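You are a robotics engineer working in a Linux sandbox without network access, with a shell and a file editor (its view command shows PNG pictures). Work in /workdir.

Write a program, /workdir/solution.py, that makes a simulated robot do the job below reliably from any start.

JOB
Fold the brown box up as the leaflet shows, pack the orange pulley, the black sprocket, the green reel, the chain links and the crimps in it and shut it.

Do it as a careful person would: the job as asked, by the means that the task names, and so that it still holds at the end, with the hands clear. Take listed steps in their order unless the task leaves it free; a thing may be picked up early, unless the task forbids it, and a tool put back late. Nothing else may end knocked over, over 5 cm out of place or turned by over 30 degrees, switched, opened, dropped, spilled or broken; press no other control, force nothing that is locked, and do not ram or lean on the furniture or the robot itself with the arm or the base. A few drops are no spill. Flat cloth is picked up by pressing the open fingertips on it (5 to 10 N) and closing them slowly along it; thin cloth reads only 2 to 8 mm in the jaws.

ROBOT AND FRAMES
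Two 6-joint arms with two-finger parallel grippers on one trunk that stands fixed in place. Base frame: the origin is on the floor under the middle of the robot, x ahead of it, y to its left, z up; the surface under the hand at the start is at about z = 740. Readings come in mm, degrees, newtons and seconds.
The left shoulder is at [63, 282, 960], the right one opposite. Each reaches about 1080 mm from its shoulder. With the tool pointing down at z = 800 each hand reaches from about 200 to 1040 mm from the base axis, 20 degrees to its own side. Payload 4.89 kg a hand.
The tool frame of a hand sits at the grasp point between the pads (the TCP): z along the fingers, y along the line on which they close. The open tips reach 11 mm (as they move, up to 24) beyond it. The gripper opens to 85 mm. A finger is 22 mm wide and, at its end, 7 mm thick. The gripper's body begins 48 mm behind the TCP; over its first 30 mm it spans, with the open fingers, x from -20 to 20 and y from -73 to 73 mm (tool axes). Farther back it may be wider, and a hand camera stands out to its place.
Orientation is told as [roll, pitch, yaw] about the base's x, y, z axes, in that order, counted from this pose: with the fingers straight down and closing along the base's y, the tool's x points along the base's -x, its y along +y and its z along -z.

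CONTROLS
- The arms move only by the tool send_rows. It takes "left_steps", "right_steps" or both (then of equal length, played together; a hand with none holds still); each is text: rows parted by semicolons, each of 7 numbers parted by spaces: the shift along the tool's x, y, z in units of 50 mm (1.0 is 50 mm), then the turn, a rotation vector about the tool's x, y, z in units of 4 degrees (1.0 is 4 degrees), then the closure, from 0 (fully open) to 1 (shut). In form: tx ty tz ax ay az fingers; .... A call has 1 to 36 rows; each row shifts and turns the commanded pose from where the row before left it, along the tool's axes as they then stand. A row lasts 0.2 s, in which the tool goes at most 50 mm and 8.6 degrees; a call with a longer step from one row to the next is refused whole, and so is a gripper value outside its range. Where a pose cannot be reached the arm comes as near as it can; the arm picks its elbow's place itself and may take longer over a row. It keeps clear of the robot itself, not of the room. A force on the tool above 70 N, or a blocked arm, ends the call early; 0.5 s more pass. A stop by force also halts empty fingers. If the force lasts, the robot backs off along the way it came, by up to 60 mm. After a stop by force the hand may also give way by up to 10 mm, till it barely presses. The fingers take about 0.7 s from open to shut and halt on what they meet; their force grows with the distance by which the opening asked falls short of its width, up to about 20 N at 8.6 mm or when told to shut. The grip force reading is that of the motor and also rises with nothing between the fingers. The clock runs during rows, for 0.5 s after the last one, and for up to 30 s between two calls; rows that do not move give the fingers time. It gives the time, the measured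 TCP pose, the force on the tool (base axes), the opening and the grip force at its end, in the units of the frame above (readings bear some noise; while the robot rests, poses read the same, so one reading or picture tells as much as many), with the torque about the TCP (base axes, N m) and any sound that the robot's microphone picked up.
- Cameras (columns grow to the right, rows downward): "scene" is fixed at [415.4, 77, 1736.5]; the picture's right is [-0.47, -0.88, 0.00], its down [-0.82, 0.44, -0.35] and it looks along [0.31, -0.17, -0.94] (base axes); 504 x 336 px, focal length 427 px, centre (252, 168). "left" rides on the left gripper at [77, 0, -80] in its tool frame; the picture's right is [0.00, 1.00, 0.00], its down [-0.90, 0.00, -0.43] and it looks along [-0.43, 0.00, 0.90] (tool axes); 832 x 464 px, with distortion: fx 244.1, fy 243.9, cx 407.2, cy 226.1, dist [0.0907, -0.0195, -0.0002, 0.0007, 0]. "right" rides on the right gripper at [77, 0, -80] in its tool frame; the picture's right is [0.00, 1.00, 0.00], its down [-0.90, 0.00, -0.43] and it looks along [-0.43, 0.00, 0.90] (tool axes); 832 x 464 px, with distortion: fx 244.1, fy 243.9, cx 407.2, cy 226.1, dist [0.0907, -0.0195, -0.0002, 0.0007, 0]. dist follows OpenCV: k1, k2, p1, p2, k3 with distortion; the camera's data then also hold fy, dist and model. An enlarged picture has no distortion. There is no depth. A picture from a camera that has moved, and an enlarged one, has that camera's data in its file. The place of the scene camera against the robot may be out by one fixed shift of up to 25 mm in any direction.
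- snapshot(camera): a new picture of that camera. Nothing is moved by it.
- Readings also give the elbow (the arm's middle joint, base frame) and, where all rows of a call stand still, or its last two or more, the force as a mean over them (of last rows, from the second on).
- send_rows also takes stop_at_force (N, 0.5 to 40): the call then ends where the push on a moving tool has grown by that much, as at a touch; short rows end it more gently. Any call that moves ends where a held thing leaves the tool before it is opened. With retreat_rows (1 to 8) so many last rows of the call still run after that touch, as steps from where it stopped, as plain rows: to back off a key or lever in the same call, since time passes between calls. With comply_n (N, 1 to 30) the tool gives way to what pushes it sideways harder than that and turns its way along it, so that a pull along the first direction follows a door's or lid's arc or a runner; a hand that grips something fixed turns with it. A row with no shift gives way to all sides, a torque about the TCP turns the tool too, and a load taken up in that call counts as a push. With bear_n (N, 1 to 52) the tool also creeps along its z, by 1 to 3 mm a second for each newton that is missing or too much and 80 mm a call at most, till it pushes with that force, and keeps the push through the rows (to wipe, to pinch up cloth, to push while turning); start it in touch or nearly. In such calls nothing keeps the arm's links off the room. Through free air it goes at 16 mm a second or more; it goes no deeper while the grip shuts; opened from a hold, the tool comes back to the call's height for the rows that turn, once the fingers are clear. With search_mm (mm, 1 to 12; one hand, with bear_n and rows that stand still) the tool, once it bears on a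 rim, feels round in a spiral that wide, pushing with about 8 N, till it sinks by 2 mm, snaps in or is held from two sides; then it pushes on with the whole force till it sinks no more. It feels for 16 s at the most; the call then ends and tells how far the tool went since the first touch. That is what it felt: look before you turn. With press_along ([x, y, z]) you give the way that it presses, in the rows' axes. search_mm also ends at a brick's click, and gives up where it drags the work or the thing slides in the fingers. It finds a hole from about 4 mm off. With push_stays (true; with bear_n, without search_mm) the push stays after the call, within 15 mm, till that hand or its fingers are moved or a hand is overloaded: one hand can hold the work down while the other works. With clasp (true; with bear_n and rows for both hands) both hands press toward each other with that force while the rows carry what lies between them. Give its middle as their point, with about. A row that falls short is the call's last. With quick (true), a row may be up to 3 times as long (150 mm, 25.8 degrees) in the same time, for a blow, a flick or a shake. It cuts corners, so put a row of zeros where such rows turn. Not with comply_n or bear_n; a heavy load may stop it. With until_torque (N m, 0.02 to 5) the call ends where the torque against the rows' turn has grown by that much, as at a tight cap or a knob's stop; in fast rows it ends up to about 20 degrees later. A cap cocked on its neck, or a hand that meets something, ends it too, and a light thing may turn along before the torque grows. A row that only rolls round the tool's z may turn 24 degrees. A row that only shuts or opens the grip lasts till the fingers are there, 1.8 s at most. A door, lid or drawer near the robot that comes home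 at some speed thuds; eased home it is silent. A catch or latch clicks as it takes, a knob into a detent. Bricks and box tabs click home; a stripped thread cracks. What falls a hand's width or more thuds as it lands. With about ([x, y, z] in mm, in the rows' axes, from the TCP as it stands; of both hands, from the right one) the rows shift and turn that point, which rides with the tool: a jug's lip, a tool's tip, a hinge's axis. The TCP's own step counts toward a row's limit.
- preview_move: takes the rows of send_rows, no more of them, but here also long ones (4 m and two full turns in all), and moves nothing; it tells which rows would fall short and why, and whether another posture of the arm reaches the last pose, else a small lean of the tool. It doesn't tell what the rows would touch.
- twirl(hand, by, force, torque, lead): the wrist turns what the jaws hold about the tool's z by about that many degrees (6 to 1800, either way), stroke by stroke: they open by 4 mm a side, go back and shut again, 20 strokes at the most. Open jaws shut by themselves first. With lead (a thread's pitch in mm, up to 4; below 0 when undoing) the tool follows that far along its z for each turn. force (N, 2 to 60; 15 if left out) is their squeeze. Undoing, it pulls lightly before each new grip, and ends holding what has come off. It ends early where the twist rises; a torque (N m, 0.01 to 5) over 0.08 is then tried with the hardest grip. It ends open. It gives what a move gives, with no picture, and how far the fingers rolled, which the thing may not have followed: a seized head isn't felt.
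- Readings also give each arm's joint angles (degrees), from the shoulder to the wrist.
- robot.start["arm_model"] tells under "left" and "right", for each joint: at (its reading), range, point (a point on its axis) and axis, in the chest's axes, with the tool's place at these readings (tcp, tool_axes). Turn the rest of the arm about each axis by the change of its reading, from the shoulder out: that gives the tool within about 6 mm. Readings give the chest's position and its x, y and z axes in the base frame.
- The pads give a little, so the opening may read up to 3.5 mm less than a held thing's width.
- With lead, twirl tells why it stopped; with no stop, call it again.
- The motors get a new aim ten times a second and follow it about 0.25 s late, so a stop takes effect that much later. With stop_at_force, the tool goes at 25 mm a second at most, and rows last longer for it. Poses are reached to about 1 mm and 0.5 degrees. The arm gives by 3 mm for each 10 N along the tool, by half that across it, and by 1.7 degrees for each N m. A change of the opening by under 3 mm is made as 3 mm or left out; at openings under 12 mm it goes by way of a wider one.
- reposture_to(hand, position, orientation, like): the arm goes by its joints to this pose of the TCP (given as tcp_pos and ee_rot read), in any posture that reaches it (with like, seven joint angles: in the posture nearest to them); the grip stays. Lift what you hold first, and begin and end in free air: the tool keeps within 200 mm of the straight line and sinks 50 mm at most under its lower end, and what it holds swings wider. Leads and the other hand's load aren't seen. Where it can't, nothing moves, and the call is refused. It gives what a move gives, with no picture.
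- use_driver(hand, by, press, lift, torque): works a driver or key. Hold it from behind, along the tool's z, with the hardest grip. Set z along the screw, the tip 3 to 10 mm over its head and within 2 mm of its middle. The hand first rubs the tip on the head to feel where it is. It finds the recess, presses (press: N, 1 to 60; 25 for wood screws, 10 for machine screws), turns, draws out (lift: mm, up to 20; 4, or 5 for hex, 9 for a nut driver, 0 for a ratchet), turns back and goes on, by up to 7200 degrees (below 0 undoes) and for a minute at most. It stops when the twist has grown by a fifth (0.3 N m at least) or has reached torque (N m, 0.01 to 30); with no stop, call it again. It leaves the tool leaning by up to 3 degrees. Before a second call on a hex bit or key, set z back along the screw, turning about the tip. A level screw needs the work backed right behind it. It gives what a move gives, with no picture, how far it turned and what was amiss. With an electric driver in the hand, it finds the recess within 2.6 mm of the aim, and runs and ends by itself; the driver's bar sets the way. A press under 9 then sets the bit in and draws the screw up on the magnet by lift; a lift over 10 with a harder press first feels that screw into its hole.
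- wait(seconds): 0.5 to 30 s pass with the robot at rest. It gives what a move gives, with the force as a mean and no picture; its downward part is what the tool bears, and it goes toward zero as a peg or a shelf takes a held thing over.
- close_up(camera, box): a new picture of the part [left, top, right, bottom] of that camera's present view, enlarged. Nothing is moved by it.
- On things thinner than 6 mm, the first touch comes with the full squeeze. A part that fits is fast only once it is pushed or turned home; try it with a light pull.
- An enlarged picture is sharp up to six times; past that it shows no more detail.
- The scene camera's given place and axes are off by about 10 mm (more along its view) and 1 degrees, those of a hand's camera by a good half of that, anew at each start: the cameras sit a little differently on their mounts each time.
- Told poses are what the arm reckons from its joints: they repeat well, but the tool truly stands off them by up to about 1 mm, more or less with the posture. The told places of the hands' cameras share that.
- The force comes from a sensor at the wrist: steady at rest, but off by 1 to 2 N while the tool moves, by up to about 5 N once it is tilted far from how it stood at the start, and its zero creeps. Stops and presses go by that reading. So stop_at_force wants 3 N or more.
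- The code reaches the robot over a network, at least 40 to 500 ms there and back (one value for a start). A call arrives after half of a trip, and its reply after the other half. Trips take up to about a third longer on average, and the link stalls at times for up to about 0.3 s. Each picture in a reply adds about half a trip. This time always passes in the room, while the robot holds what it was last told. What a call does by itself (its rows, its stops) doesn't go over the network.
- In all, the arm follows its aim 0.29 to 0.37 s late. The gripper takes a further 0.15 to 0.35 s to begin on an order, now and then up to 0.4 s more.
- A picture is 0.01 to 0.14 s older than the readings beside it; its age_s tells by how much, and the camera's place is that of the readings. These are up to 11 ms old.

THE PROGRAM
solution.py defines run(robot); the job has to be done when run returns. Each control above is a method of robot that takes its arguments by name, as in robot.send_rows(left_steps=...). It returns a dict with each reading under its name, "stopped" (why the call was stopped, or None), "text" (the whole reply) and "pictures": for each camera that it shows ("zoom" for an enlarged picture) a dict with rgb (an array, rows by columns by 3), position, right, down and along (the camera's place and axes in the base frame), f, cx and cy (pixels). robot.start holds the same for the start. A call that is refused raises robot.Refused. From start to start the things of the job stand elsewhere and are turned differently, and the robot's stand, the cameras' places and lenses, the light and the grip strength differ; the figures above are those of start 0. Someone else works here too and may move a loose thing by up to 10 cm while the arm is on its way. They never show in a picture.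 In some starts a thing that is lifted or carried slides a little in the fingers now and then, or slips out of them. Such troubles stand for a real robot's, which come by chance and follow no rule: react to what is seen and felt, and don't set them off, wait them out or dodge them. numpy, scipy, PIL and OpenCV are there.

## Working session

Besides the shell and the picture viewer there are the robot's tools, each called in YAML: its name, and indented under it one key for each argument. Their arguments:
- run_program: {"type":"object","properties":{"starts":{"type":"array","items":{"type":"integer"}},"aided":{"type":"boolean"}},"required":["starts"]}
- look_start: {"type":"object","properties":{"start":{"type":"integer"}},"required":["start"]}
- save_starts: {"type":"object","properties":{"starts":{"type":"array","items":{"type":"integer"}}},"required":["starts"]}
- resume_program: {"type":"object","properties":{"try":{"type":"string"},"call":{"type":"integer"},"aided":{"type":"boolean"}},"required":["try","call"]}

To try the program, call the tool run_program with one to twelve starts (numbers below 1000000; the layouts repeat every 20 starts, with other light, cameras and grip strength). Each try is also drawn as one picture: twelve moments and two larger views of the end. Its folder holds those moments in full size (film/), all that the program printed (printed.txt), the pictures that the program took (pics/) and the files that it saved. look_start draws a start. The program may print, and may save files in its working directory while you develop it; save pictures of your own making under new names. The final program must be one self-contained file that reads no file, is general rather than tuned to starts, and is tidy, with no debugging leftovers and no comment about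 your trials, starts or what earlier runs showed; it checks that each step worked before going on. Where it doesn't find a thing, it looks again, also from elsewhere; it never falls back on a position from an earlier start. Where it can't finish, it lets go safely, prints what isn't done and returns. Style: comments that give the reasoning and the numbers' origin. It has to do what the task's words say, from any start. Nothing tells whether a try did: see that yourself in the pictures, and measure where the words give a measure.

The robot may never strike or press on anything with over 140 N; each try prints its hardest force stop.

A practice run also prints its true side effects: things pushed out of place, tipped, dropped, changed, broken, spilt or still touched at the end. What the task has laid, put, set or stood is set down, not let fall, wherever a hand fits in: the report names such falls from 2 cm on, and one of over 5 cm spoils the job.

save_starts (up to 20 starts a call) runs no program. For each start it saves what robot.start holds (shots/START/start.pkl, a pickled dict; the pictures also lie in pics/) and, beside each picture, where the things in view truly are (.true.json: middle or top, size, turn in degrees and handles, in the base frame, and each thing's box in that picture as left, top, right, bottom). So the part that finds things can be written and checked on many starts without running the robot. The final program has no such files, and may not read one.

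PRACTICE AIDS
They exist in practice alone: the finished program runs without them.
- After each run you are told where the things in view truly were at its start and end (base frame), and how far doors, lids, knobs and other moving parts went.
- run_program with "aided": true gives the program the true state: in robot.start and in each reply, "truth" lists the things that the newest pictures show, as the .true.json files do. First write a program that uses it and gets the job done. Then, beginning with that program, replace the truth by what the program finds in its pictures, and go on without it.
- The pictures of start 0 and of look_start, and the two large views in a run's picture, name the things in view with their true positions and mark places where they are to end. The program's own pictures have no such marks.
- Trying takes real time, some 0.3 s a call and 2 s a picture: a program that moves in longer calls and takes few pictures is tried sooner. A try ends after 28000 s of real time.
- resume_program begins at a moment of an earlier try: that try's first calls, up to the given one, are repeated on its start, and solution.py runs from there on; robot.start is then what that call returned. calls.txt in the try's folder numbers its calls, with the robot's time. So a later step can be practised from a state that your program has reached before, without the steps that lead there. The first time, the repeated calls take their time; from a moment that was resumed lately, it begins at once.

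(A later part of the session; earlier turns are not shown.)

run_program:
  starts: [410,411,412,413,414,415,416,417,418,419]
  aided: false

```text
start 410: the program ran to its end; ended at 970 s after 357 calls; force stops 0; side effects: none; picture: runs/089_start410/film.png
truly, at the start (base frame, mm): brown box middle [714.0, -189.0, 741.0], turned 161.0 degrees; orange pulley middle [665.0, 170.0, 758.0], turned -90.0 degrees; brown box inside top [713.0, -191.0, 743.0], turned 161.0 degrees; black sprocket middle [705.0, 90.0, 758.0], turned -90.0 degrees; green reel middle [750.0, 170.0, 759.0], turned -90.0 degrees; chain links middle [795.0, 90.0, 759.0], turned -90.0 degrees; crimps middle [840.0, 170.0, 759.0], turned -90.0 degrees; goods board middle [750.0, 130.0, 745.0], turned -90.0 degrees; duster middle [824.0, 429.0, 760.0], its own corners [[754.0, 343.0, 741.0], [852.0, 386.0, 741.0], [919.0, 548.0, 758.0], [801.0, 362.0, 798.0]], 27% lying open; brown box right side middle [607.0, -151.0, 741.0], turned to 0.0 degrees (shut 90.0, open 0.0); brown box right back ear middle [572.0, -251.0, 741.0], turned to 0.0 degrees (shut 90.0, open 0.0); brown box right front ear middle [643.0, -50.0, 741.0], turned to -0.0 degrees (shut 90.0, open 0.0); brown box back wall middle [678.0, -289.0, 741.0], turned to -0.0 degrees (shut 90.0, open 0.0); brown box right lid wing middle [547.0, -352.0, 741.0], turned to 0.0 degrees (shut 90.0, open 0.0); brown box inner wall middle [767.0, -38.0, 741.0], turned to 0.0 degrees (shut 90.0, open 0.0); brown box front wall middle [749.0, -89.0, 741.0], turned to -0.0 degrees (shut 90.0, open 0.0)
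truly, at the end (base frame, mm): brown box lid middle [635.0, -103.0, 786.0], turned to 91.9 degrees (shut 90.0, open 0.0); brown box wall top middle [635.0, -20.0, 790.0], turned to 85.5 degrees (shut 90.0, open 0.0); brown box right lid wing middle [550.0, -100.0, 768.0], turned to 87.8 degrees (shut 90.0, open 0.0); brown box right side middle [546.0, -98.0, 766.0], turned to 89.6 degrees (shut 90.0, open 0.0); brown box inner wall middle [635.0, -24.0, 766.0], turned to 93.6 degrees (shut 90.0, open 0.0); brown box lid flap middle [635.0, -27.0, 763.0], turned to 88.4 degrees (shut 90.0, open 0.0); brown box front wall middle [636.0, -17.0, 766.0], turned to 89.4 degrees (shut 90.0, open 0.0); brown box right back ear middle [573.0, -175.0, 766.0], turned to 93.2 degrees (shut 90.0, open 0.0); brown box back wall middle [635.0, -180.0, 766.0], turned to 90.6 degrees (shut 90.0, open 0.0); brown box left side middle [724.0, -99.0, 766.0], turned to 89.6 degrees (shut 90.0, open 0.0); goods board middle [750.0, 130.0, 745.0], turned -90.0 degrees; box leaflet middle [961.0, -199.0, 885.0], turned -89.0 degrees
truly, parts that move: brown box right side turns from 90 (shut) to 0 (open) degrees: 0 at the start, -0.4 to 139.1 on the way, 89.6 at the end; brown box right back ear turns from 90 (shut) to 0 (open) degrees: 0 at the start, -9.5 to 172 on the way, 93.2 at the end; brown box right front ear turns from 90 (shut) to 0 (open) degrees: -0 at the start, -9.5 to 162.7 on the way, 89.6 at the end; brown box back wall turns from 90 (shut) to 0 (open) degrees: -0 at the start, -0.1 to 90.6 on the way, 90.6 at the end; brown box right lid wing turns from 90 (shut) to 0 (open) degrees: 0 at the start, -1.5 to 111.8 on the way, 87.8 at the end; brown box inner wall turns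 from 90 (shut) to 0 (open) degrees: 0 at the start, 0 to 109.5 on the way, 93.6 at the end; brown box front wall turns from 90 (shut) to 0 (open) degrees: -0 at the start, -0 to 90.6 on the way, 89.4 at the end; brown box wall top turns from 90 (shut) to 0 (open) degrees: -0 at the start, -0 to 98.2 on the way, 85.5 at the end
The box is folded, packed and shut.

start 411: the program ran to its end; ended at 925 s after 368 calls; force stops 0; side effects: none; picture: runs/089_start411/film.png
truly, at the start (base frame, mm): brown box middle [716.0, -173.0, 741.0], turned 179.0 degrees; orange pulley middle [665.0, 170.0, 758.0], turned -90.0 degrees; brown box inside top [716.0, -175.0, 743.0], turned 179.0 degrees; black sprocket middle [705.0, 90.0, 758.0], turned -90.0 degrees; green reel middle [750.0, 170.0, 759.0], turned -90.0 degrees; chain links middle [795.0, 90.0, 759.0], turned -90.0 degrees; crimps middle [840.0, 170.0, 759.0], turned -90.0 degrees; brown box right side middle [603.0, -171.0, 741.0], turned to 0.0 degrees (shut 90.0, open 0.0); brown box right back ear middle [601.0, -276.0, 741.0], turned to 0.0 degrees (shut 90.0, open 0.0); brown box right front ear middle [605.0, -64.0, 741.0], turned to -0.0 degrees (shut 90.0, open 0.0); duster middle [824.0, 429.0, 760.0], its own corners [[754.0, 343.0, 741.0], [852.0, 386.0, 741.0], [919.0, 548.0, 758.0], [801.0, 362.0, 798.0]], 27% lying open; brown box right lid wing middle [609.0, -381.0, 741.0], turned to 0.0 degrees (shut 90.0, open 0.0); brown box back wall middle [714.0, -279.0, 741.0], turned to -0.0 degrees (shut 90.0, open 0.0); brown box front wall middle [718.0, -68.0, 741.0], turned to -0.0 degrees (shut 90.0, open 0.0); brown box wall top middle [719.0, -40.0, 741.0],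 turned to -0.0 degrees (shut 90.0, open 0.0); brown box lid middle [712.0, -380.0, 741.0], turned to 0.0 degrees (shut 90.0, open 0.0)
truly, at the end (base frame, mm): brown box lid middle [638.0, -105.0, 786.0], turned to 92.0 degrees (shut 90.0, open 0.0); brown box wall top middle [635.0, -22.0, 790.0], turned to 80.7 degrees (shut 90.0, open 0.0); brown box right lid wing middle [553.0, -106.0, 768.0], turned to 87.8 degrees (shut 90.0, open 0.0); brown box right side middle [549.0, -104.0, 766.0], turned to 90.1 degrees (shut 90.0, open 0.0); brown box inner wall middle [635.0, -26.0, 767.0], turned to 98.3 degrees (shut 90.0, open 0.0); brown box lid flap middle [635.0, -30.0, 763.0], turned to 88.4 degrees (shut 90.0, open 0.0); brown box front wall middle [635.0, -19.0, 766.0], turned to 89.5 degrees (shut 90.0, open 0.0); brown box back wall middle [641.0, -182.0, 766.0], turned to 90.5 degrees (shut 90.0, open 0.0); brown box left side middle [727.0, -98.0, 766.0], turned to 89.6 degrees (shut 90.0, open 0.0); goods board middle [750.0, 130.0, 745.0], turned -90.0 degrees; box leaflet middle [970.0, -126.0, 885.0], turned -89.0 degrees
truly, parts that move: brown box right side turns from 90 (shut) to 0 (open) degrees: 0 at the start, -0.4 to 138.6 on the way, 90.1 at the end; brown box right back ear turns from 90 (shut) to 0 (open) degrees: 0 at the start, -8.4 to 172 on the way, 95.3 at the end; brown box right front ear turns from 90 (shut) to 0 (open) degrees: -0 at the start, -8.4 to 164.3 on the way, 89.6 at the end; brown box right lid wing turns from 90 (shut) to 0 (open) degrees: 0 at the start, 0 to 111.1 on the way, 87.8 at the end; brown box back wall turns from 90 (shut) to 0 (open) degrees: -0 at the start, -0.1 to 90.5 on the way, 90.5 at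 the end; brown box front wall turns from 90 (shut) to 0 (open) degrees: -0 at the start, -0 to 90.5 on the way, 89.5 at the end; brown box wall top turns from 90 (shut) to 0 (open) degrees: -0 at the start, -0 to 97.7 on the way, 80.7 at the end; brown box lid turns from 90 (shut) to 0 (open) degrees: 0 at the start, -1.2 to 92 on the way, 92 at the end
The box is folded, packed and shut.

start 412: the program ran to its end; ended at 870 s after 357 calls; force stops 0; side effects: none; picture: runs/089_start412/film.png
truly, at the start (base frame, mm): brown box middle [748.0, -197.0, 741.0], turned 170.0 degrees; orange pulley middle [665.0, 170.0, 758.0], turned -90.0 degrees; brown box inside top [748.0, -199.0, 743.0], turned 170.0 degrees; black sprocket middle [705.0, 90.0, 758.0], turned -90.0 degrees; green reel middle [750.0, 170.0, 759.0], turned -90.0 degrees; chain links middle [795.0, 90.0, 759.0], turned -90.0 degrees; crimps middle [840.0, 170.0, 759.0], turned -90.0 degrees; brown box right back ear middle [618.0, -280.0, 741.0], turned to 0.0 degrees (shut 90.0, open 0.0); brown box right side middle [637.0, -177.0, 741.0], turned to 0.0 degrees (shut 90.0, open 0.0); brown box right lid wing middle [609.0, -384.0, 741.0], turned to 0.0 degrees (shut 90.0, open 0.0); brown box right front ear middle [657.0, -71.0, 741.0], turned to -0.0 degrees (shut 90.0, open 0.0); brown box back wall middle [729.0, -301.0, 741.0], turned to -0.0 degrees (shut 90.0, open 0.0); brown box lid middle [711.0, -400.0, 741.0], turned to 0.0 degrees (shut 90.0, open 0.0); brown box front wall middle [767.0, -93.0, 741.0], turned to -0.0 degrees (shut 90.0, open 0.0); goods board middle [750.0, 130.0, 745.0], turned -90.0 degrees; brown box wall top middle [772.0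, -66.0, 741.0], turned to -0.0 degrees (shut 90.0, open 0.0)
truly, at the end (base frame, mm): brown box inside top [636.0, -100.0, 743.0], turned 180.0 degrees; brown box lid middle [636.0, -103.0, 786.0], turned to 92.0 degrees (shut 90.0, open 0.0); brown box wall top middle [636.0, -20.0, 790.0], turned to 80.6 degrees (shut 90.0, open 0.0); brown box right lid wing middle [550.0, -100.0, 768.0], turned to 87.8 degrees (shut 90.0, open 0.0); brown box right side middle [547.0, -98.0, 766.0], turned to 89.5 degrees (shut 90.0, open 0.0); brown box inner wall middle [636.0, -24.0, 767.0], turned to 98.4 degrees (shut 90.0, open 0.0); brown box lid flap middle [636.0, -27.0, 763.0], turned to 88.3 degrees (shut 90.0, open 0.0); brown box front wall middle [636.0, -17.0, 766.0], turned to 89.5 degrees (shut 90.0, open 0.0); brown box right back ear middle [573.0, -175.0, 766.0], turned to 91.8 degrees (shut 90.0, open 0.0); brown box back wall middle [635.0, -180.0, 766.0], turned to 90.4 degrees (shut 90.0, open 0.0); brown box left side middle [725.0, -99.0, 766.0], turned to 89.5 degrees (shut 90.0, open 0.0); goods board middle [750.0, 130.0, 745.0], turned -90.0 degrees; box leaflet middle [964.0, -201.0, 885.0], turned -93.0 degrees
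truly, parts that move: brown box right back ear turns from 90 (shut) to 0 (open) degrees: 0 at the start, -8.2 to 172 on the way, 91.8 at the end; brown box right side turns from 90 (shut) to 0 (open) degrees: 0 at the start, -0.3 to 138.5 on the way, 89.5 at the end; brown box right lid wing turns from 90 (shut) to 0 (open) degrees: 0 at the start, -1.5 to 112.6 on the way, 87.8 at the end; brown box right front ear turns from 90 (shut) to 0 (open) degrees: -0 at the start, -8.2 to 165 on the way, 89.6 at the end; brown box back wall turns from 90 (shut) to 0 (open) degrees: -0 at the start, -0.1 to 90.4 on the way, 90.4 at the end; brown box lid turns from 90 (shut) to 0 (open) degrees: 0 at the start, -3.8 to 92 on the way, 92 at the end; brown box front wall turns from 90 (shut) to 0 (open) degrees: -0 at the start, -0 to 91.3 on the way, 89.5 at the end; brown box wall top turns from 90 (shut) to 0 (open) degrees: -0 at the start, -0 to 97.6 on the way, 80.6 at the end
The box is folded, packed and shut.

start 413: the program ran to its end; ended at 908 s after 366 calls; force stops 0; side effects: none; picture: runs/089_start413/film.png
truly, at the start (base frame, mm): brown box middle [661.0, -192.0, 741.0], turned -173.0 degrees; orange pulley middle [615.0, 170.0, 758.0], turned -90.0 degrees; brown box inside top [661.0, -194.0, 743.0], turned -173.0 degrees; black sprocket middle [655.0, 90.0, 758.0], turned -90.0 degrees; green reel middle [700.0, 170.0, 759.0], turned -90.0 degrees; chain links middle [745.0, 90.0, 759.0], turned -90.0 degrees; crimps middle [790.0, 170.0, 759.0], turned -90.0 degrees; brown box back wall middle [674.0, -297.0, 741.0], turned to -0.0 degrees (shut 90.0, open 0.0); brown box right side middle [549.0, -206.0, 741.0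], turned to 0.0 degrees (shut 90.0, open 0.0); brown box right back ear middle [561.0, -310.0, 741.0], turned to 0.0 degrees (shut 90.0, open 0.0); brown box left side middle [774.0, -179.0, 741.0], turned to 0.0 degrees (shut 90.0, open 0.0); brown box front wall middle [649.0, -87.0, 741.0], turned to -0.0 degrees (shut 90.0, open 0.0); brown box left back ear middle [786.0, -284.0, 741.0], turned to 0.0 degrees (shut 90.0, open 0.0); goods board middle [700.0, 130.0, 745.0], turned -90.0 degrees; brown box lid middle [685.0, -397.0, 741.0], turned to 0.0 degrees (shut 90.0, open 0.0); brown box right front ear middle [536.0, -99.0, 741.0], turned to -0.0 degrees (shut 90.0, open 0.0)
truly, at the end (base frame, mm): brown box lid middle [587.0, -107.0, 786.0], turned to 92.0 degrees (shut 90.0, open 0.0); brown box wall top middle [587.0, -24.0, 790.0], turned to 80.5 degrees (shut 90.0, open 0.0); brown box right lid wing middle [502.0, -105.0, 768.0], turned to 87.8 degrees (shut 90.0, open 0.0); brown box right side middle [498.0, -102.0, 766.0], turned to 89.5 degrees (shut 90.0, open 0.0); brown box inner wall middle [587.0, -27.0, 767.0], turned to 98.6 degrees (shut 90.0, open 0.0); brown box lid flap middle [587.0, -31.0, 763.0], turned to 88.3 degrees (shut 90.0, open 0.0); brown box front wall middle [587.0, -20.0, 766.0], turned to 89.5 degrees (shut 90.0, open 0.0); brown box right back ear middle [525.0, -180.0, 766.0], turned to 91.2 degrees (shut 90.0, open 0.0); brown box back wall middle [587.0, -183.0, 766.0], turned to 90.4 degrees (shut 90.0, open 0.0); brown box left side middle [676.0, -102.0, 766.0], turned to 89.6 degrees (shut 90.0, open 0.0); goods board middle [700.0, 130.0, 745.0], turned -90.0 degrees; box leaflet middle [921.0, -172.0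, 885.0], turned -89.0 degrees
truly, parts that move: brown box back wall turns from 90 (shut) to 0 (open) degrees: -0 at the start, -0.1 to 90.4 on the way, 90.4 at the end; brown box right side turns from 90 (shut) to 0 (open) degrees: 0 at the start, -0.2 to 139.6 on the way, 89.5 at the end; brown box right back ear turns from 90 (shut) to 0 (open) degrees: 0 at the start, -10.7 to 172 on the way, 91.2 at the end; brown box left side turns from 90 (shut) to 0 (open) degrees: 0 at the start, 0 to 139.8 on the way, 89.6 at the end; brown box front wall turns from 90 (shut) to 0 (open) degrees: -0 at the start, -0 to 90.6 on the way, 89.5 at the end; brown box left back ear turns from 90 (shut) to 0 (open) degrees: 0 at the start, -11 to 172 on the way, 94.7 at the end; brown box lid turns from 90 (shut) to 0 (open) degrees: 0 at the start, -3.2 to 92 on the way, 92 at the end; brown box right front ear turns from 90 (shut) to 0 (open) degrees: -0 at the start, -10.7 to 165.2 on the way, 89.6 at the end
The box is folded, packed and shut.

start 414: the program ran to its end; ended at 935 s after 366 calls; force stops 0; side effects: none; picture: runs/089_start414/film.png
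truly, at the start (base frame, mm): brown box middle [738.0, -91.0, 741.0], turned 159.0 degrees; orange pulley middle [665.0, 270.0, 758.0], turned -90.0 degrees; brown box inside top [738.0, -92.0, 743.0], turned 159.0 degrees; black sprocket middle [705.0, 190.0, 758.0], turned -90.0 degrees; green reel middle [750.0, 270.0, 759.0], turned -90.0 degrees; chain links middle [795.0, 190.0, 759.0], turned -90.0 degrees; crimps middle [840.0, 270.0, 759.0], turned -90.0 degrees; brown box right back ear middle [595.0, -148.0, 741.0], turned to 0.0 degrees (shut 90.0, open 0.0); brown box right side middle [633.0, -50.0, 741.0], turned to 0.0 degrees (shut 90.0, open 0.0); brown box right lid wing middle [567.0, -249.0, 741.0], turned to 0.0 degrees (shut 90.0, open 0.0); brown box back wall middle [700.0, -189.0, 741.0], turned to -0.0 degrees (shut 90.0, open 0.0); brown box lid middle [664.0, -283.0, 741.0], turned to 0.0 degrees (shut 90.0, open 0.0); brown box right front ear middle [672.0, 50.0, 741.0], turned to -0.0 degrees (shut 90.0, open 0.0); brown box front wall middle [776.0, 8.0, 741.0], turned to -0.0 degrees (shut 90.0, open 0.0); brown box lid flap middle [630.0, -373.0, 741.0], turned to 0.0 degrees (shut 90.0, open 0.0); brown box wall top middle [786.0, 34.0, 741.0], turned to -0.0 degrees (shut 90.0, open 0.0)
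truly, at the end (base frame, mm): brown box lid middle [635.0, 3.0, 786.0], turned to 92.2 degrees (shut 90.0, open 0.0); brown box wall top middle [633.0, 86.0, 790.0], turned to 86.0 degrees (shut 90.0, open 0.0); brown box right lid wing middle [550.0, 3.0, 768.0], turned to 87.8 degrees (shut 90.0, open 0.0); brown box right side middle [546.0, 5.0, 766.0], turned to 89.7 degrees (shut 90.0, open 0.0); brown box inner wall middle [633.0, 82.0, 766.0], turned to 93.1 degrees (shut 90.0, open 0.0); brown box lid flap middle [633.0, 79.0, 763.0], turned to 88.1 degrees (shut 90.0, open 0.0); brown box front wall middle [633.0, 89.0, 766.0], turned to 89.4 degrees (shut 90.0, open 0.0); brown box back wall middle [637.0, -74.0, 766.0], turned to 90.3 degrees (shut 90.0, open 0.0); brown box left side middle [724.0, 9.0, 766.0], turned to 89.6 degrees (shut 90.0, open 0.0); goods board middle [750.0, 230.0, 745.0], turned -90.0 degrees; box leaflet middle [978.0, -118.0, 885.0], turned -89.0 degrees
truly, parts that move: brown box right back ear turns from 90 (shut) to 0 (open) degrees: 0 at the start, -10.4 to 172 on the way, 95.4 at the end; brown box right side turns from 90 (shut) to 0 (open) degrees: 0 at the start, -0.1 to 139.5 on the way, 89.7 at the end; brown box right lid wing turns from 90 (shut) to 0 (open) degrees: 0 at the start, -1.5 to 111.4 on the way, 87.8 at the end; brown box back wall turns from 90 (shut) to 0 (open) degrees: -0 at the start, -0.1 to 90.3 on the way, 90.3 at the end; brown box lid turns from 90 (shut) to 0 (open) degrees: 0 at the start, -3.8 to 92.2 on the way, 92.2 at the end; brown box right front ear turns from 90 (shut) to 0 (open) degrees: -0 at the start, -10.4 to 164 on the way, 89.6 at the end; brown box front wall turns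 from 90 (shut) to 0 (open) degrees: -0 at the start, -0 to 90.6 on the way, 89.4 at the end; brown box lid flap turns from 90 (shut) to 0 (open) degrees: 0 at the start, 0 to 141.7 on the way, 88.1 at the end
The box is folded, packed and shut.

start 415: the program ran to its end; ended at 986 s after 353 calls; force stops 0; side effects: none; picture: runs/089_start415/film.png
truly, at the start (base frame, mm): brown box middle [686.0, -177.0, 741.0], turned -172.0 degrees; orange pulley middle [615.0, 170.0, 758.0], turned -90.0 degrees; brown box inside top [686.0, -179.0, 743.0], turned -172.0 degrees; black sprocket middle [655.0, 90.0, 758.0], turned -90.0 degrees; green reel middle [700.0, 170.0, 759.0], turned -90.0 degrees; chain links middle [745.0, 90.0, 759.0], turned -90.0 degrees; crimps middle [790.0, 170.0, 759.0], turned -90.0 degrees; brown box right side middle [574.0, -193.0, 741.0], turned to 0.0 degrees (shut 90.0, open 0.0); brown box right front ear middle [559.0, -87.0, 741.0], turned to -0.0 degrees (shut 90.0, open 0.0); brown box right back ear middle [589.0, -297.0, 741.0], turned to 0.0 degrees (shut 90.0, open 0.0); brown box front wall middle [671.0, -72.0, 741.0], turned to -0.0 degrees (shut 90.0, open 0.0); brown box back wall middle [701.0, -282.0, 741.0], turned to -0.0 degrees (shut 90.0, open 0.0); brown box wall top middle [667.0, -45.0, 741.0], turned to -0.0 degrees (shut 90.0, open 0.0); brown box inner wall middle [663.0, -19.0, 741.0], turned to 0.0 degrees (shut 90.0, open 0.0); brown box right lid wing middle [613.0, -399.0, 741.0], turned to 0.0 degrees (shut 90.0, open 0.0); brown box lid middle [715.0, -381.0, 741.0], turned to 0.0 degrees (shut 90.0, open 0.0)
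truly, at the end (base frame, mm): brown box lid middle [585.0, -104.0, 786.0], turned to 92.0 degrees (shut 90.0, open 0.0); brown box wall top middle [582.0, -21.0, 790.0], turned to 80.5 degrees (shut 90.0, open 0.0); brown box right lid wing middle [500.0, -105.0, 768.0], turned to 87.8 degrees (shut 90.0, open 0.0); brown box right side middle [496.0, -103.0, 766.0], turned to 89.6 degrees (shut 90.0, open 0.0); brown box inner wall middle [582.0, -25.0, 767.0], turned to 98.5 degrees (shut 90.0, open 0.0); brown box lid flap middle [582.0, -28.0, 763.0], turned to 88.3 degrees (shut 90.0, open 0.0); brown box front wall middle [582.0, -18.0, 766.0], turned to 89.5 degrees (shut 90.0, open 0.0); brown box right back ear middle [526.0, -178.0, 766.0], turned to 93.5 degrees (shut 90.0, open 0.0); brown box back wall middle [588.0, -181.0, 766.0], turned to 90.5 degrees (shut 90.0, open 0.0); brown box left side middle [674.0, -96.0, 766.0], turned to 89.6 degrees (shut 90.0, open 0.0); goods board middle [700.0, 130.0, 745.0], turned -90.0 degrees; box leaflet middle [914.0, -101.0, 885.0], turned -90.0 degrees
truly, parts that move: brown box right side turns from 90 (shut) to 0 (open) degrees: 0 at the start, -0.7 to 139 on the way, 89.6 at the end; brown box right front ear turns from 90 (shut) to 0 (open) degrees: -0 at the start, -9.4 to 164.9 on the way, 89.6 at the end; brown box right back ear turns from 90 (shut) to 0 (open) degrees: 0 at the start, -9.4 to 172 on the way, 93.5 at the end; brown box front wall turns from 90 (shut) to 0 (open) degrees: -0 at the start, -0 to 90.6 on the way, 89.5 at the end; brown box back wall turns from 90 (shut) to 0 (open) degrees: -0 at the start, -0.1 to 90.5 on the way, 90.5 at the end; brown box wall top turns from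 90 (shut) to 0 (open) degrees: -0 at the start, -0 to 80.6 on the way, 80.5 at the end; brown box inner wall turns from 90 (shut) to 0 (open) degrees: 0 at the start, 0 to 123.6 on the way, 98.5 at the end; brown box right lid wing turns from 90 (shut) to 0 (open) degrees: 0 at the start, 0 to 111.2 on the way, 87.8 at the end
The box is folded, packed and shut.

start 416: the program ran to its end; ended at 1033 s after 359 calls; force stops 0; side effects: none; picture: runs/089_start416/film.png
truly, at the start (base frame, mm): brown box middle [625.0, -151.0, 741.0], turned -170.0 degrees; orange pulley middle [565.0, 220.0, 758.0], turned -90.0 degrees; brown box inside top [625.0, -152.0, 743.0], turned -170.0 degrees; black sprocket middle [605.0, 140.0, 758.0], turned -90.0 degrees; green reel middle [650.0, 220.0, 759.0], turned -90.0 degrees; chain links middle [695.0, 140.0, 759.0], turned -90.0 degrees; crimps middle [740.0, 220.0, 759.0], turned -90.0 degrees; brown box right side middle [513.0, -170.0, 741.0], turned to 0.0 degrees (shut 90.0, open 0.0); brown box back wall middle [643.0, -255.0, 741.0], turned to -0.0 degrees (shut 90.0, open 0.0); brown box right back ear middle [531.0, -273.0, 741.0], turned to 0.0 degrees (shut 90.0, open 0.0); brown box front wall middle [607.0, -46.0, 741.0], turned to -0.0 degrees (shut 90.0, open 0.0); brown box right front ear middle [495.0, -64.0, 741.0], turned to -0.0 degrees (shut 90.0, open 0.0); brown box wall top middle [602.0, -19.0, 741.0], turned to -0.0 degrees (shut 90.0, open 0.0); brown box left side middle [736.0, -131.0, 741.0], turned to 0.0 degrees (shut 90.0, open 0.0); goods board middle [650.0, 180.0, 745.0], turned -90.0 degrees; brown box inner wall middle [598.0, 7.0, 741.0], turned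 to 0.0 degrees (shut 90.0, open 0.0)
truly, at the end (base frame, mm): brown box lid middle [536.0, -53.0, 786.0], turned to 91.9 degrees (shut 90.0, open 0.0); brown box wall top middle [533.0, 30.0, 790.0], turned to 80.4 degrees (shut 90.0, open 0.0); brown box right lid wing middle [451.0, -53.0, 768.0], turned to 87.8 degrees (shut 90.0, open 0.0); brown box right side middle [447.0, -51.0, 766.0], turned to 89.6 degrees (shut 90.0, open 0.0); brown box inner wall middle [533.0, 27.0, 767.0], turned to 98.6 degrees (shut 90.0, open 0.0); brown box lid flap middle [533.0, 23.0, 763.0], turned to 88.5 degrees (shut 90.0, open 0.0); brown box front wall middle [533.0, 34.0, 766.0], turned to 89.5 degrees (shut 90.0, open 0.0); brown box right back ear middle [476.0, -127.0, 766.0], turned to 93.3 degrees (shut 90.0, open 0.0); brown box back wall middle [538.0, -129.0, 766.0], turned to 90.6 degrees (shut 90.0, open 0.0); brown box left side middle [625.0, -45.0, 766.0], turned to 89.6 degrees (shut 90.0, open 0.0); goods board middle [650.0, 180.0, 745.0], turned -90.0 degrees; box leaflet middle [875.0, -150.0, 885.0], turned -91.0 degrees
truly, parts that move: brown box right side turns from 90 (shut) to 0 (open) degrees: 0 at the start, -0.2 to 140 on the way, 89.6 at the end; brown box back wall turns from 90 (shut) to 0 (open) degrees: -0 at the start, -0.1 to 90.6 on the way, 90.6 at the end; brown box right back ear turns from 90 (shut) to 0 (open) degrees: 0 at the start, -11.3 to 172 on the way, 93.3 at the end; brown box front wall turns from 90 (shut) to 0 (open) degrees: -0 at the start, -0 to 90.7 on the way, 89.5 at the end; brown box right front ear turns from 90 (shut) to 0 (open) degrees: -0 at the start, -11.4 to 164.2 on the way, 89.6 at the end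; brown box wall top turns from 90 (shut) to 0 (open) degrees: -0 at the start, -0 to 80.5 on the way, 80.4 at the end; brown box left side turns from 90 (shut) to 0 (open) degrees: 0 at the start, 0 to 139.8 on the way, 89.6 at the end; brown box inner wall turns from 90 (shut) to 0 (open) degrees: 0 at the start, 0 to 123.4 on the way, 98.6 at the end
The box is folded, packed and shut.

start 417: the program ran to its end; ended at 876 s after 364 calls; force stops 0; side effects: none; picture: runs/089_start417/film.png
truly, at the start (base frame, mm): brown box middle [713.0, -193.0, 741.0], turned 169.0 degrees; orange pulley middle [665.0, 170.0, 758.0], turned -90.0 degrees; brown box inside top [712.0, -195.0, 743.0], turned 169.0 degrees; black sprocket middle [705.0, 90.0, 758.0], turned -90.0 degrees; green reel middle [750.0, 170.0, 759.0], turned -90.0 degrees; chain links middle [795.0, 90.0, 759.0], turned -90.0 degrees; crimps middle [840.0, 170.0, 759.0], turned -90.0 degrees; brown box right side middle [602.0, -171.0, 741.0], turned to 0.0 degrees (shut 90.0, open 0.0); brown box right back ear middle [582.0, -275.0, 741.0], turned to 0.0 degrees (shut 90.0, open 0.0); brown box right front ear middle [622.0, -66.0, 741.0], turned to -0.0 degrees (shut 90.0, open 0.0); brown box back wall middle [692.0, -297.0, 741.0], turned to -0.0 degrees (shut 90.0, open 0.0); brown box right lid wing middle [572.0, -379.0, 741.0], turned to 0.0 degrees (shut 90.0, open 0.0); goods board middle [750.0, 130.0, 745.0], turned -90.0 degrees; brown box front wall middle [733.0, -89.0, 741.0], turned to -0.0 degrees (shut 90.0, open 0.0); brown box wall top middle [738.0, -62.0, 741.0], turned to -0.0 degrees (shut 90.0, open 0.0); brown box lid middle [673.0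, -395.0, 741.0], turned to 0.0 degrees (shut 90.0, open 0.0)
truly, at the end (base frame, mm): brown box lid middle [637.0, -109.0, 786.0], turned to 92.0 degrees (shut 90.0, open 0.0); brown box wall top middle [635.0, -25.0, 790.0], turned to 82.8 degrees (shut 90.0, open 0.0); brown box right lid wing middle [551.0, -108.0, 768.0], turned to 87.8 degrees (shut 90.0, open 0.0); brown box right side middle [547.0, -106.0, 766.0], turned to 89.5 degrees (shut 90.0, open 0.0); brown box inner wall middle [635.0, -29.0, 767.0], turned to 96.3 degrees (shut 90.0, open 0.0); brown box lid flap middle [635.0, -33.0, 763.0], turned to 88.3 degrees (shut 90.0, open 0.0); brown box front wall middle [635.0, -22.0, 766.0], turned to 89.4 degrees (shut 90.0, open 0.0); brown box right back ear middle [576.0, -183.0, 766.0], turned to 92.2 degrees (shut 90.0, open 0.0); brown box back wall middle [639.0, -185.0, 766.0], turned to 90.5 degrees (shut 90.0, open 0.0); brown box left side middle [726.0, -102.0, 766.0], turned to 89.5 degrees (shut 90.0, open 0.0); goods board middle [750.0, 130.0, 745.0], turned -90.0 degrees; box leaflet middle [973.0, -178.0, 885.0], turned -92.0 degrees
truly, parts that move: brown box right side turns from 90 (shut) to 0 (open) degrees: 0 at the start, -0.3 to 139.8 on the way, 89.5 at the end; brown box right back ear turns from 90 (shut) to 0 (open) degrees: 0 at the start, -10.9 to 172 on the way, 92.2 at the end; brown box right front ear turns from 90 (shut) to 0 (open) degrees: -0 at the start, -11 to 162.7 on the way, 89.6 at the end; brown box back wall turns from 90 (shut) to 0 (open) degrees: -0 at the start, -0.1 to 90.5 on the way, 90.5 at the end; brown box right lid wing turns from 90 (shut) to 0 (open) degrees: 0 at the start, -3.6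 to 111.5 on the way, 87.8 at the end; brown box front wall turns from 90 (shut) to 0 (open) degrees: -0 at the start, -0 to 90.4 on the way, 89.4 at the end; brown box wall top turns from 90 (shut) to 0 (open) degrees: -0 at the start, -0 to 88.1 on the way, 82.8 at the end; brown box lid turns from 90 (shut) to 0 (open) degrees: 0 at the start, -0.9 to 92 on the way, 92 at the end
The box is folded, packed and shut.

start 418: the program ran to its end; ended at 1003 s after 379 calls; force stops 0; side effects: none; picture: runs/089_start418/film.png
truly, at the start (base frame, mm): brown box middle [754.0, -194.0, 741.0], turned -177.0 degrees; orange pulley middle [665.0, 170.0, 758.0], turned -90.0 degrees; brown box inside top [754.0, -195.0, 743.0], turned -177.0 degrees; black sprocket middle [705.0, 90.0, 758.0], turned -90.0 degrees; green reel middle [750.0, 170.0, 759.0], turned -90.0 degrees; chain links middle [795.0, 90.0, 759.0], turned -90.0 degrees; crimps middle [840.0, 170.0, 759.0], turned -90.0 degrees; brown box right front ear middle [636.0, -92.0, 741.0], turned to -0.0 degrees (shut 90.0, open 0.0); goods board middle [750.0, 130.0, 745.0], turned -90.0 degrees; brown box right side middle [641.0, -200.0, 741.0], turned to 0.0 degrees (shut 90.0, open 0.0); duster middle [824.0, 429.0, 760.0], its own corners [[754.0, 343.0, 741.0], [852.0, 386.0, 741.0], [919.0, 548.0, 758.0], [801.0, 362.0, 798.0]], 27% lying open; brown box right back ear middle [647.0, -305.0, 741.0], turned to 0.0 degrees (shut 90.0, open 0.0); brown box front wall middle [749.0, -88.0, 741.0], turned to -0.0 degrees (shut 90.0, open 0.0); brown box wall top middle [747.0, -61.0, 741.0], turned to -0.0 degrees (shut 90.0, open 0.0); brown box inner wall middle [746.0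, -34.0, 741.0], turned to 0.0 degrees (shut 90.0, open 0.0); brown box back wall middle [760.0, -299.0, 741.0], turned to -0.0 degrees (shut 90.0, open 0.0)
truly, at the end (base frame, mm): brown box lid middle [636.0, -107.0, 786.0], turned to 91.9 degrees (shut 90.0, open 0.0); brown box wall top middle [633.0, -23.0, 790.0], turned to 80.4 degrees (shut 90.0, open 0.0); brown box right lid wing middle [551.0, -108.0, 768.0], turned to 87.8 degrees (shut 90.0, open 0.0); brown box right side middle [547.0, -106.0, 766.0], turned to 89.5 degrees (shut 90.0, open 0.0); brown box inner wall middle [633.0, -27.0, 767.0], turned to 98.7 degrees (shut 90.0, open 0.0); brown box lid flap middle [633.0, -31.0, 763.0], turned to 88.4 degrees (shut 90.0, open 0.0); brown box front wall middle [633.0, -20.0, 766.0], turned to 89.5 degrees (shut 90.0, open 0.0); brown box right back ear middle [577.0, -182.0, 766.0], turned to 92.1 degrees (shut 90.0, open 0.0); brown box back wall middle [640.0, -183.0, 766.0], turned to 90.5 degrees (shut 90.0, open 0.0); brown box left side middle [725.0, -98.0, 766.0], turned to 89.6 degrees (shut 90.0, open 0.0); goods board middle [750.0, 130.0, 745.0], turned -90.0 degrees; box leaflet middle [972.0, -132.0, 885.0], turned -88.0 degrees
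truly, parts that move: brown box right front ear turns from 90 (shut) to 0 (open) degrees: -0 at the start, -10.1 to 163.1 on the way, 89.6 at the end; brown box right side turns from 90 (shut) to 0 (open) degrees: 0 at the start, -0.4 to 139.3 on the way, 89.5 at the end; brown box right back ear turns from 90 (shut) to 0 (open) degrees: 0 at the start, -10.1 to 172 on the way, 92.1 at the end; brown box front wall turns from 90 (shut) to 0 (open) degrees: -0 at the start, -0 to 90.6 on the way, 89.5 at the end; brown box wall top turns from 90 (shut) to 0 (open) degrees: -0 at the start, -0 to 80.5 on the way, 80.4 at the end; brown box inner wall turns from 90 (shut) to 0 (open) degrees: 0 at the start, 0 to 123.7 on the way, 98.7 at the end; brown box back wall turns from 90 (shut) to 0 (open) degrees: -0 at the start, -0.1 to 90.5 on the way, 90.5 at the end; brown box right lid wing turns from 90 (shut) to 0 (open) degrees: 0 at the start, 0 to 112.5 on the way, 87.8 at the end
The box is folded, packed and shut.

start 419: the program ran to its end; ended at 923 s after 365 calls; force stops 0; side effects: none; picture: runs/089_start419/film.png
truly, at the start (base frame, mm): brown box middle [721.0, -186.0, 741.0], turned 167.0 degrees; orange pulley middle [665.0, 170.0, 758.0], turned -90.0 degrees; brown box inside top [721.0, -188.0, 743.0], turned 167.0 degrees; black sprocket middle [705.0, 90.0, 758.0], turned -90.0 degrees; green reel middle [750.0, 170.0, 759.0], turned -90.0 degrees; chain links middle [795.0, 90.0, 759.0], turned -90.0 degrees; crimps middle [840.0, 170.0, 759.0], turned -90.0 degrees; brown box right side middle [611.0, -161.0, 741.0], turned to 0.0 degrees (shut 90.0, open 0.0); brown box right back ear middle [587.0,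 -263.0, 741.0], turned to 0.0 degrees (shut 90.0, open 0.0); brown box back wall middle [697.0, -289.0, 741.0], turned to -0.0 degrees (shut 90.0, open 0.0); goods board middle [750.0, 130.0, 745.0], turned -90.0 degrees; brown box front wall middle [745.0, -83.0, 741.0], turned to -0.0 degrees (shut 90.0, open 0.0); brown box right front ear middle [635.0, -56.0, 741.0], turned to -0.0 degrees (shut 90.0, open 0.0); brown box left side middle [831.0, -212.0, 741.0], turned to 0.0 degrees (shut 90.0, open 0.0); brown box lid middle [674.0, -387.0, 741.0], turned to 0.0 degrees (shut 90.0, open 0.0); brown box right lid wing middle [573.0, -367.0, 741.0], turned to 0.0 degrees (shut 90.0, open 0.0)
truly, at the end (base frame, mm): brown box lid middle [634.0, -106.0, 786.0], turned to 92.0 degrees (shut 90.0, open 0.0); brown box wall top middle [634.0, -23.0, 790.0], turned to 80.4 degrees (shut 90.0, open 0.0); brown box right lid wing middle [549.0, -104.0, 768.0], turned to 87.8 degrees (shut 90.0, open 0.0); brown box right side middle [545.0, -102.0, 766.0], turned to 89.5 degrees (shut 90.0, open 0.0); brown box inner wall middle [634.0, -27.0, 767.0], turned to 98.6 degrees (shut 90.0, open 0.0); brown box lid flap middle [634.0, -30.0, 763.0], turned to 88.3 degrees (shut 90.0, open 0.0); brown box front wall middle [634.0, -19.0, 766.0], turned to 89.5 degrees (shut 90.0, open 0.0); brown box right back ear middle [572.0, -179.0, 766.0], turned to 91.6 degrees (shut 90.0, open 0.0); brown box back wall middle [635.0, -183.0, 766.0], turned to 90.5 degrees (shut 90.0, open 0.0); brown box left side middle [723.0, -101.0, 766.0], turned to 89.6 degrees (shut 90.0, open 0.0); goods board middle [750.0, 130.0, 745.0], turned -90.0 degrees; box leaflet middle [967.0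, -143.0, 885.0], turned -89.0 degrees
truly, parts that move: brown box right side turns from 90 (shut) to 0 (open) degrees: 0 at the start, -0.3 to 139.4 on the way, 89.5 at the end; brown box right back ear turns from 90 (shut) to 0 (open) degrees: 0 at the start, -10.2 to 172 on the way, 91.6 at the end; brown box back wall turns from 90 (shut) to 0 (open) degrees: -0 at the start, -0.1 to 90.5 on the way, 90.5 at the end; brown box front wall turns from 90 (shut) to 0 (open) degrees: -0 at the start, -0 to 90.1 on the way, 89.5 at the end; brown box right front ear turns from 90 (shut) to 0 (open) degrees: -0 at the start, -10.3 to 164 on the way, 89.6 at the end; brown box left side turns from 90 (shut) to 0 (open) degrees: 0 at the start, 0 to 139.5 on the way, 89.6 at the end; brown box lid turns from 90 (shut) to 0 (open) degrees: 0 at the start, -3.7 to 92 on the way, 92 at the end; brown box right lid wing turns from 90 (shut) to 0 (open) degrees: 0 at the start, -3.2 to 111.1 on the way, 87.8 at the end
The box is folded, packed and shut.
```

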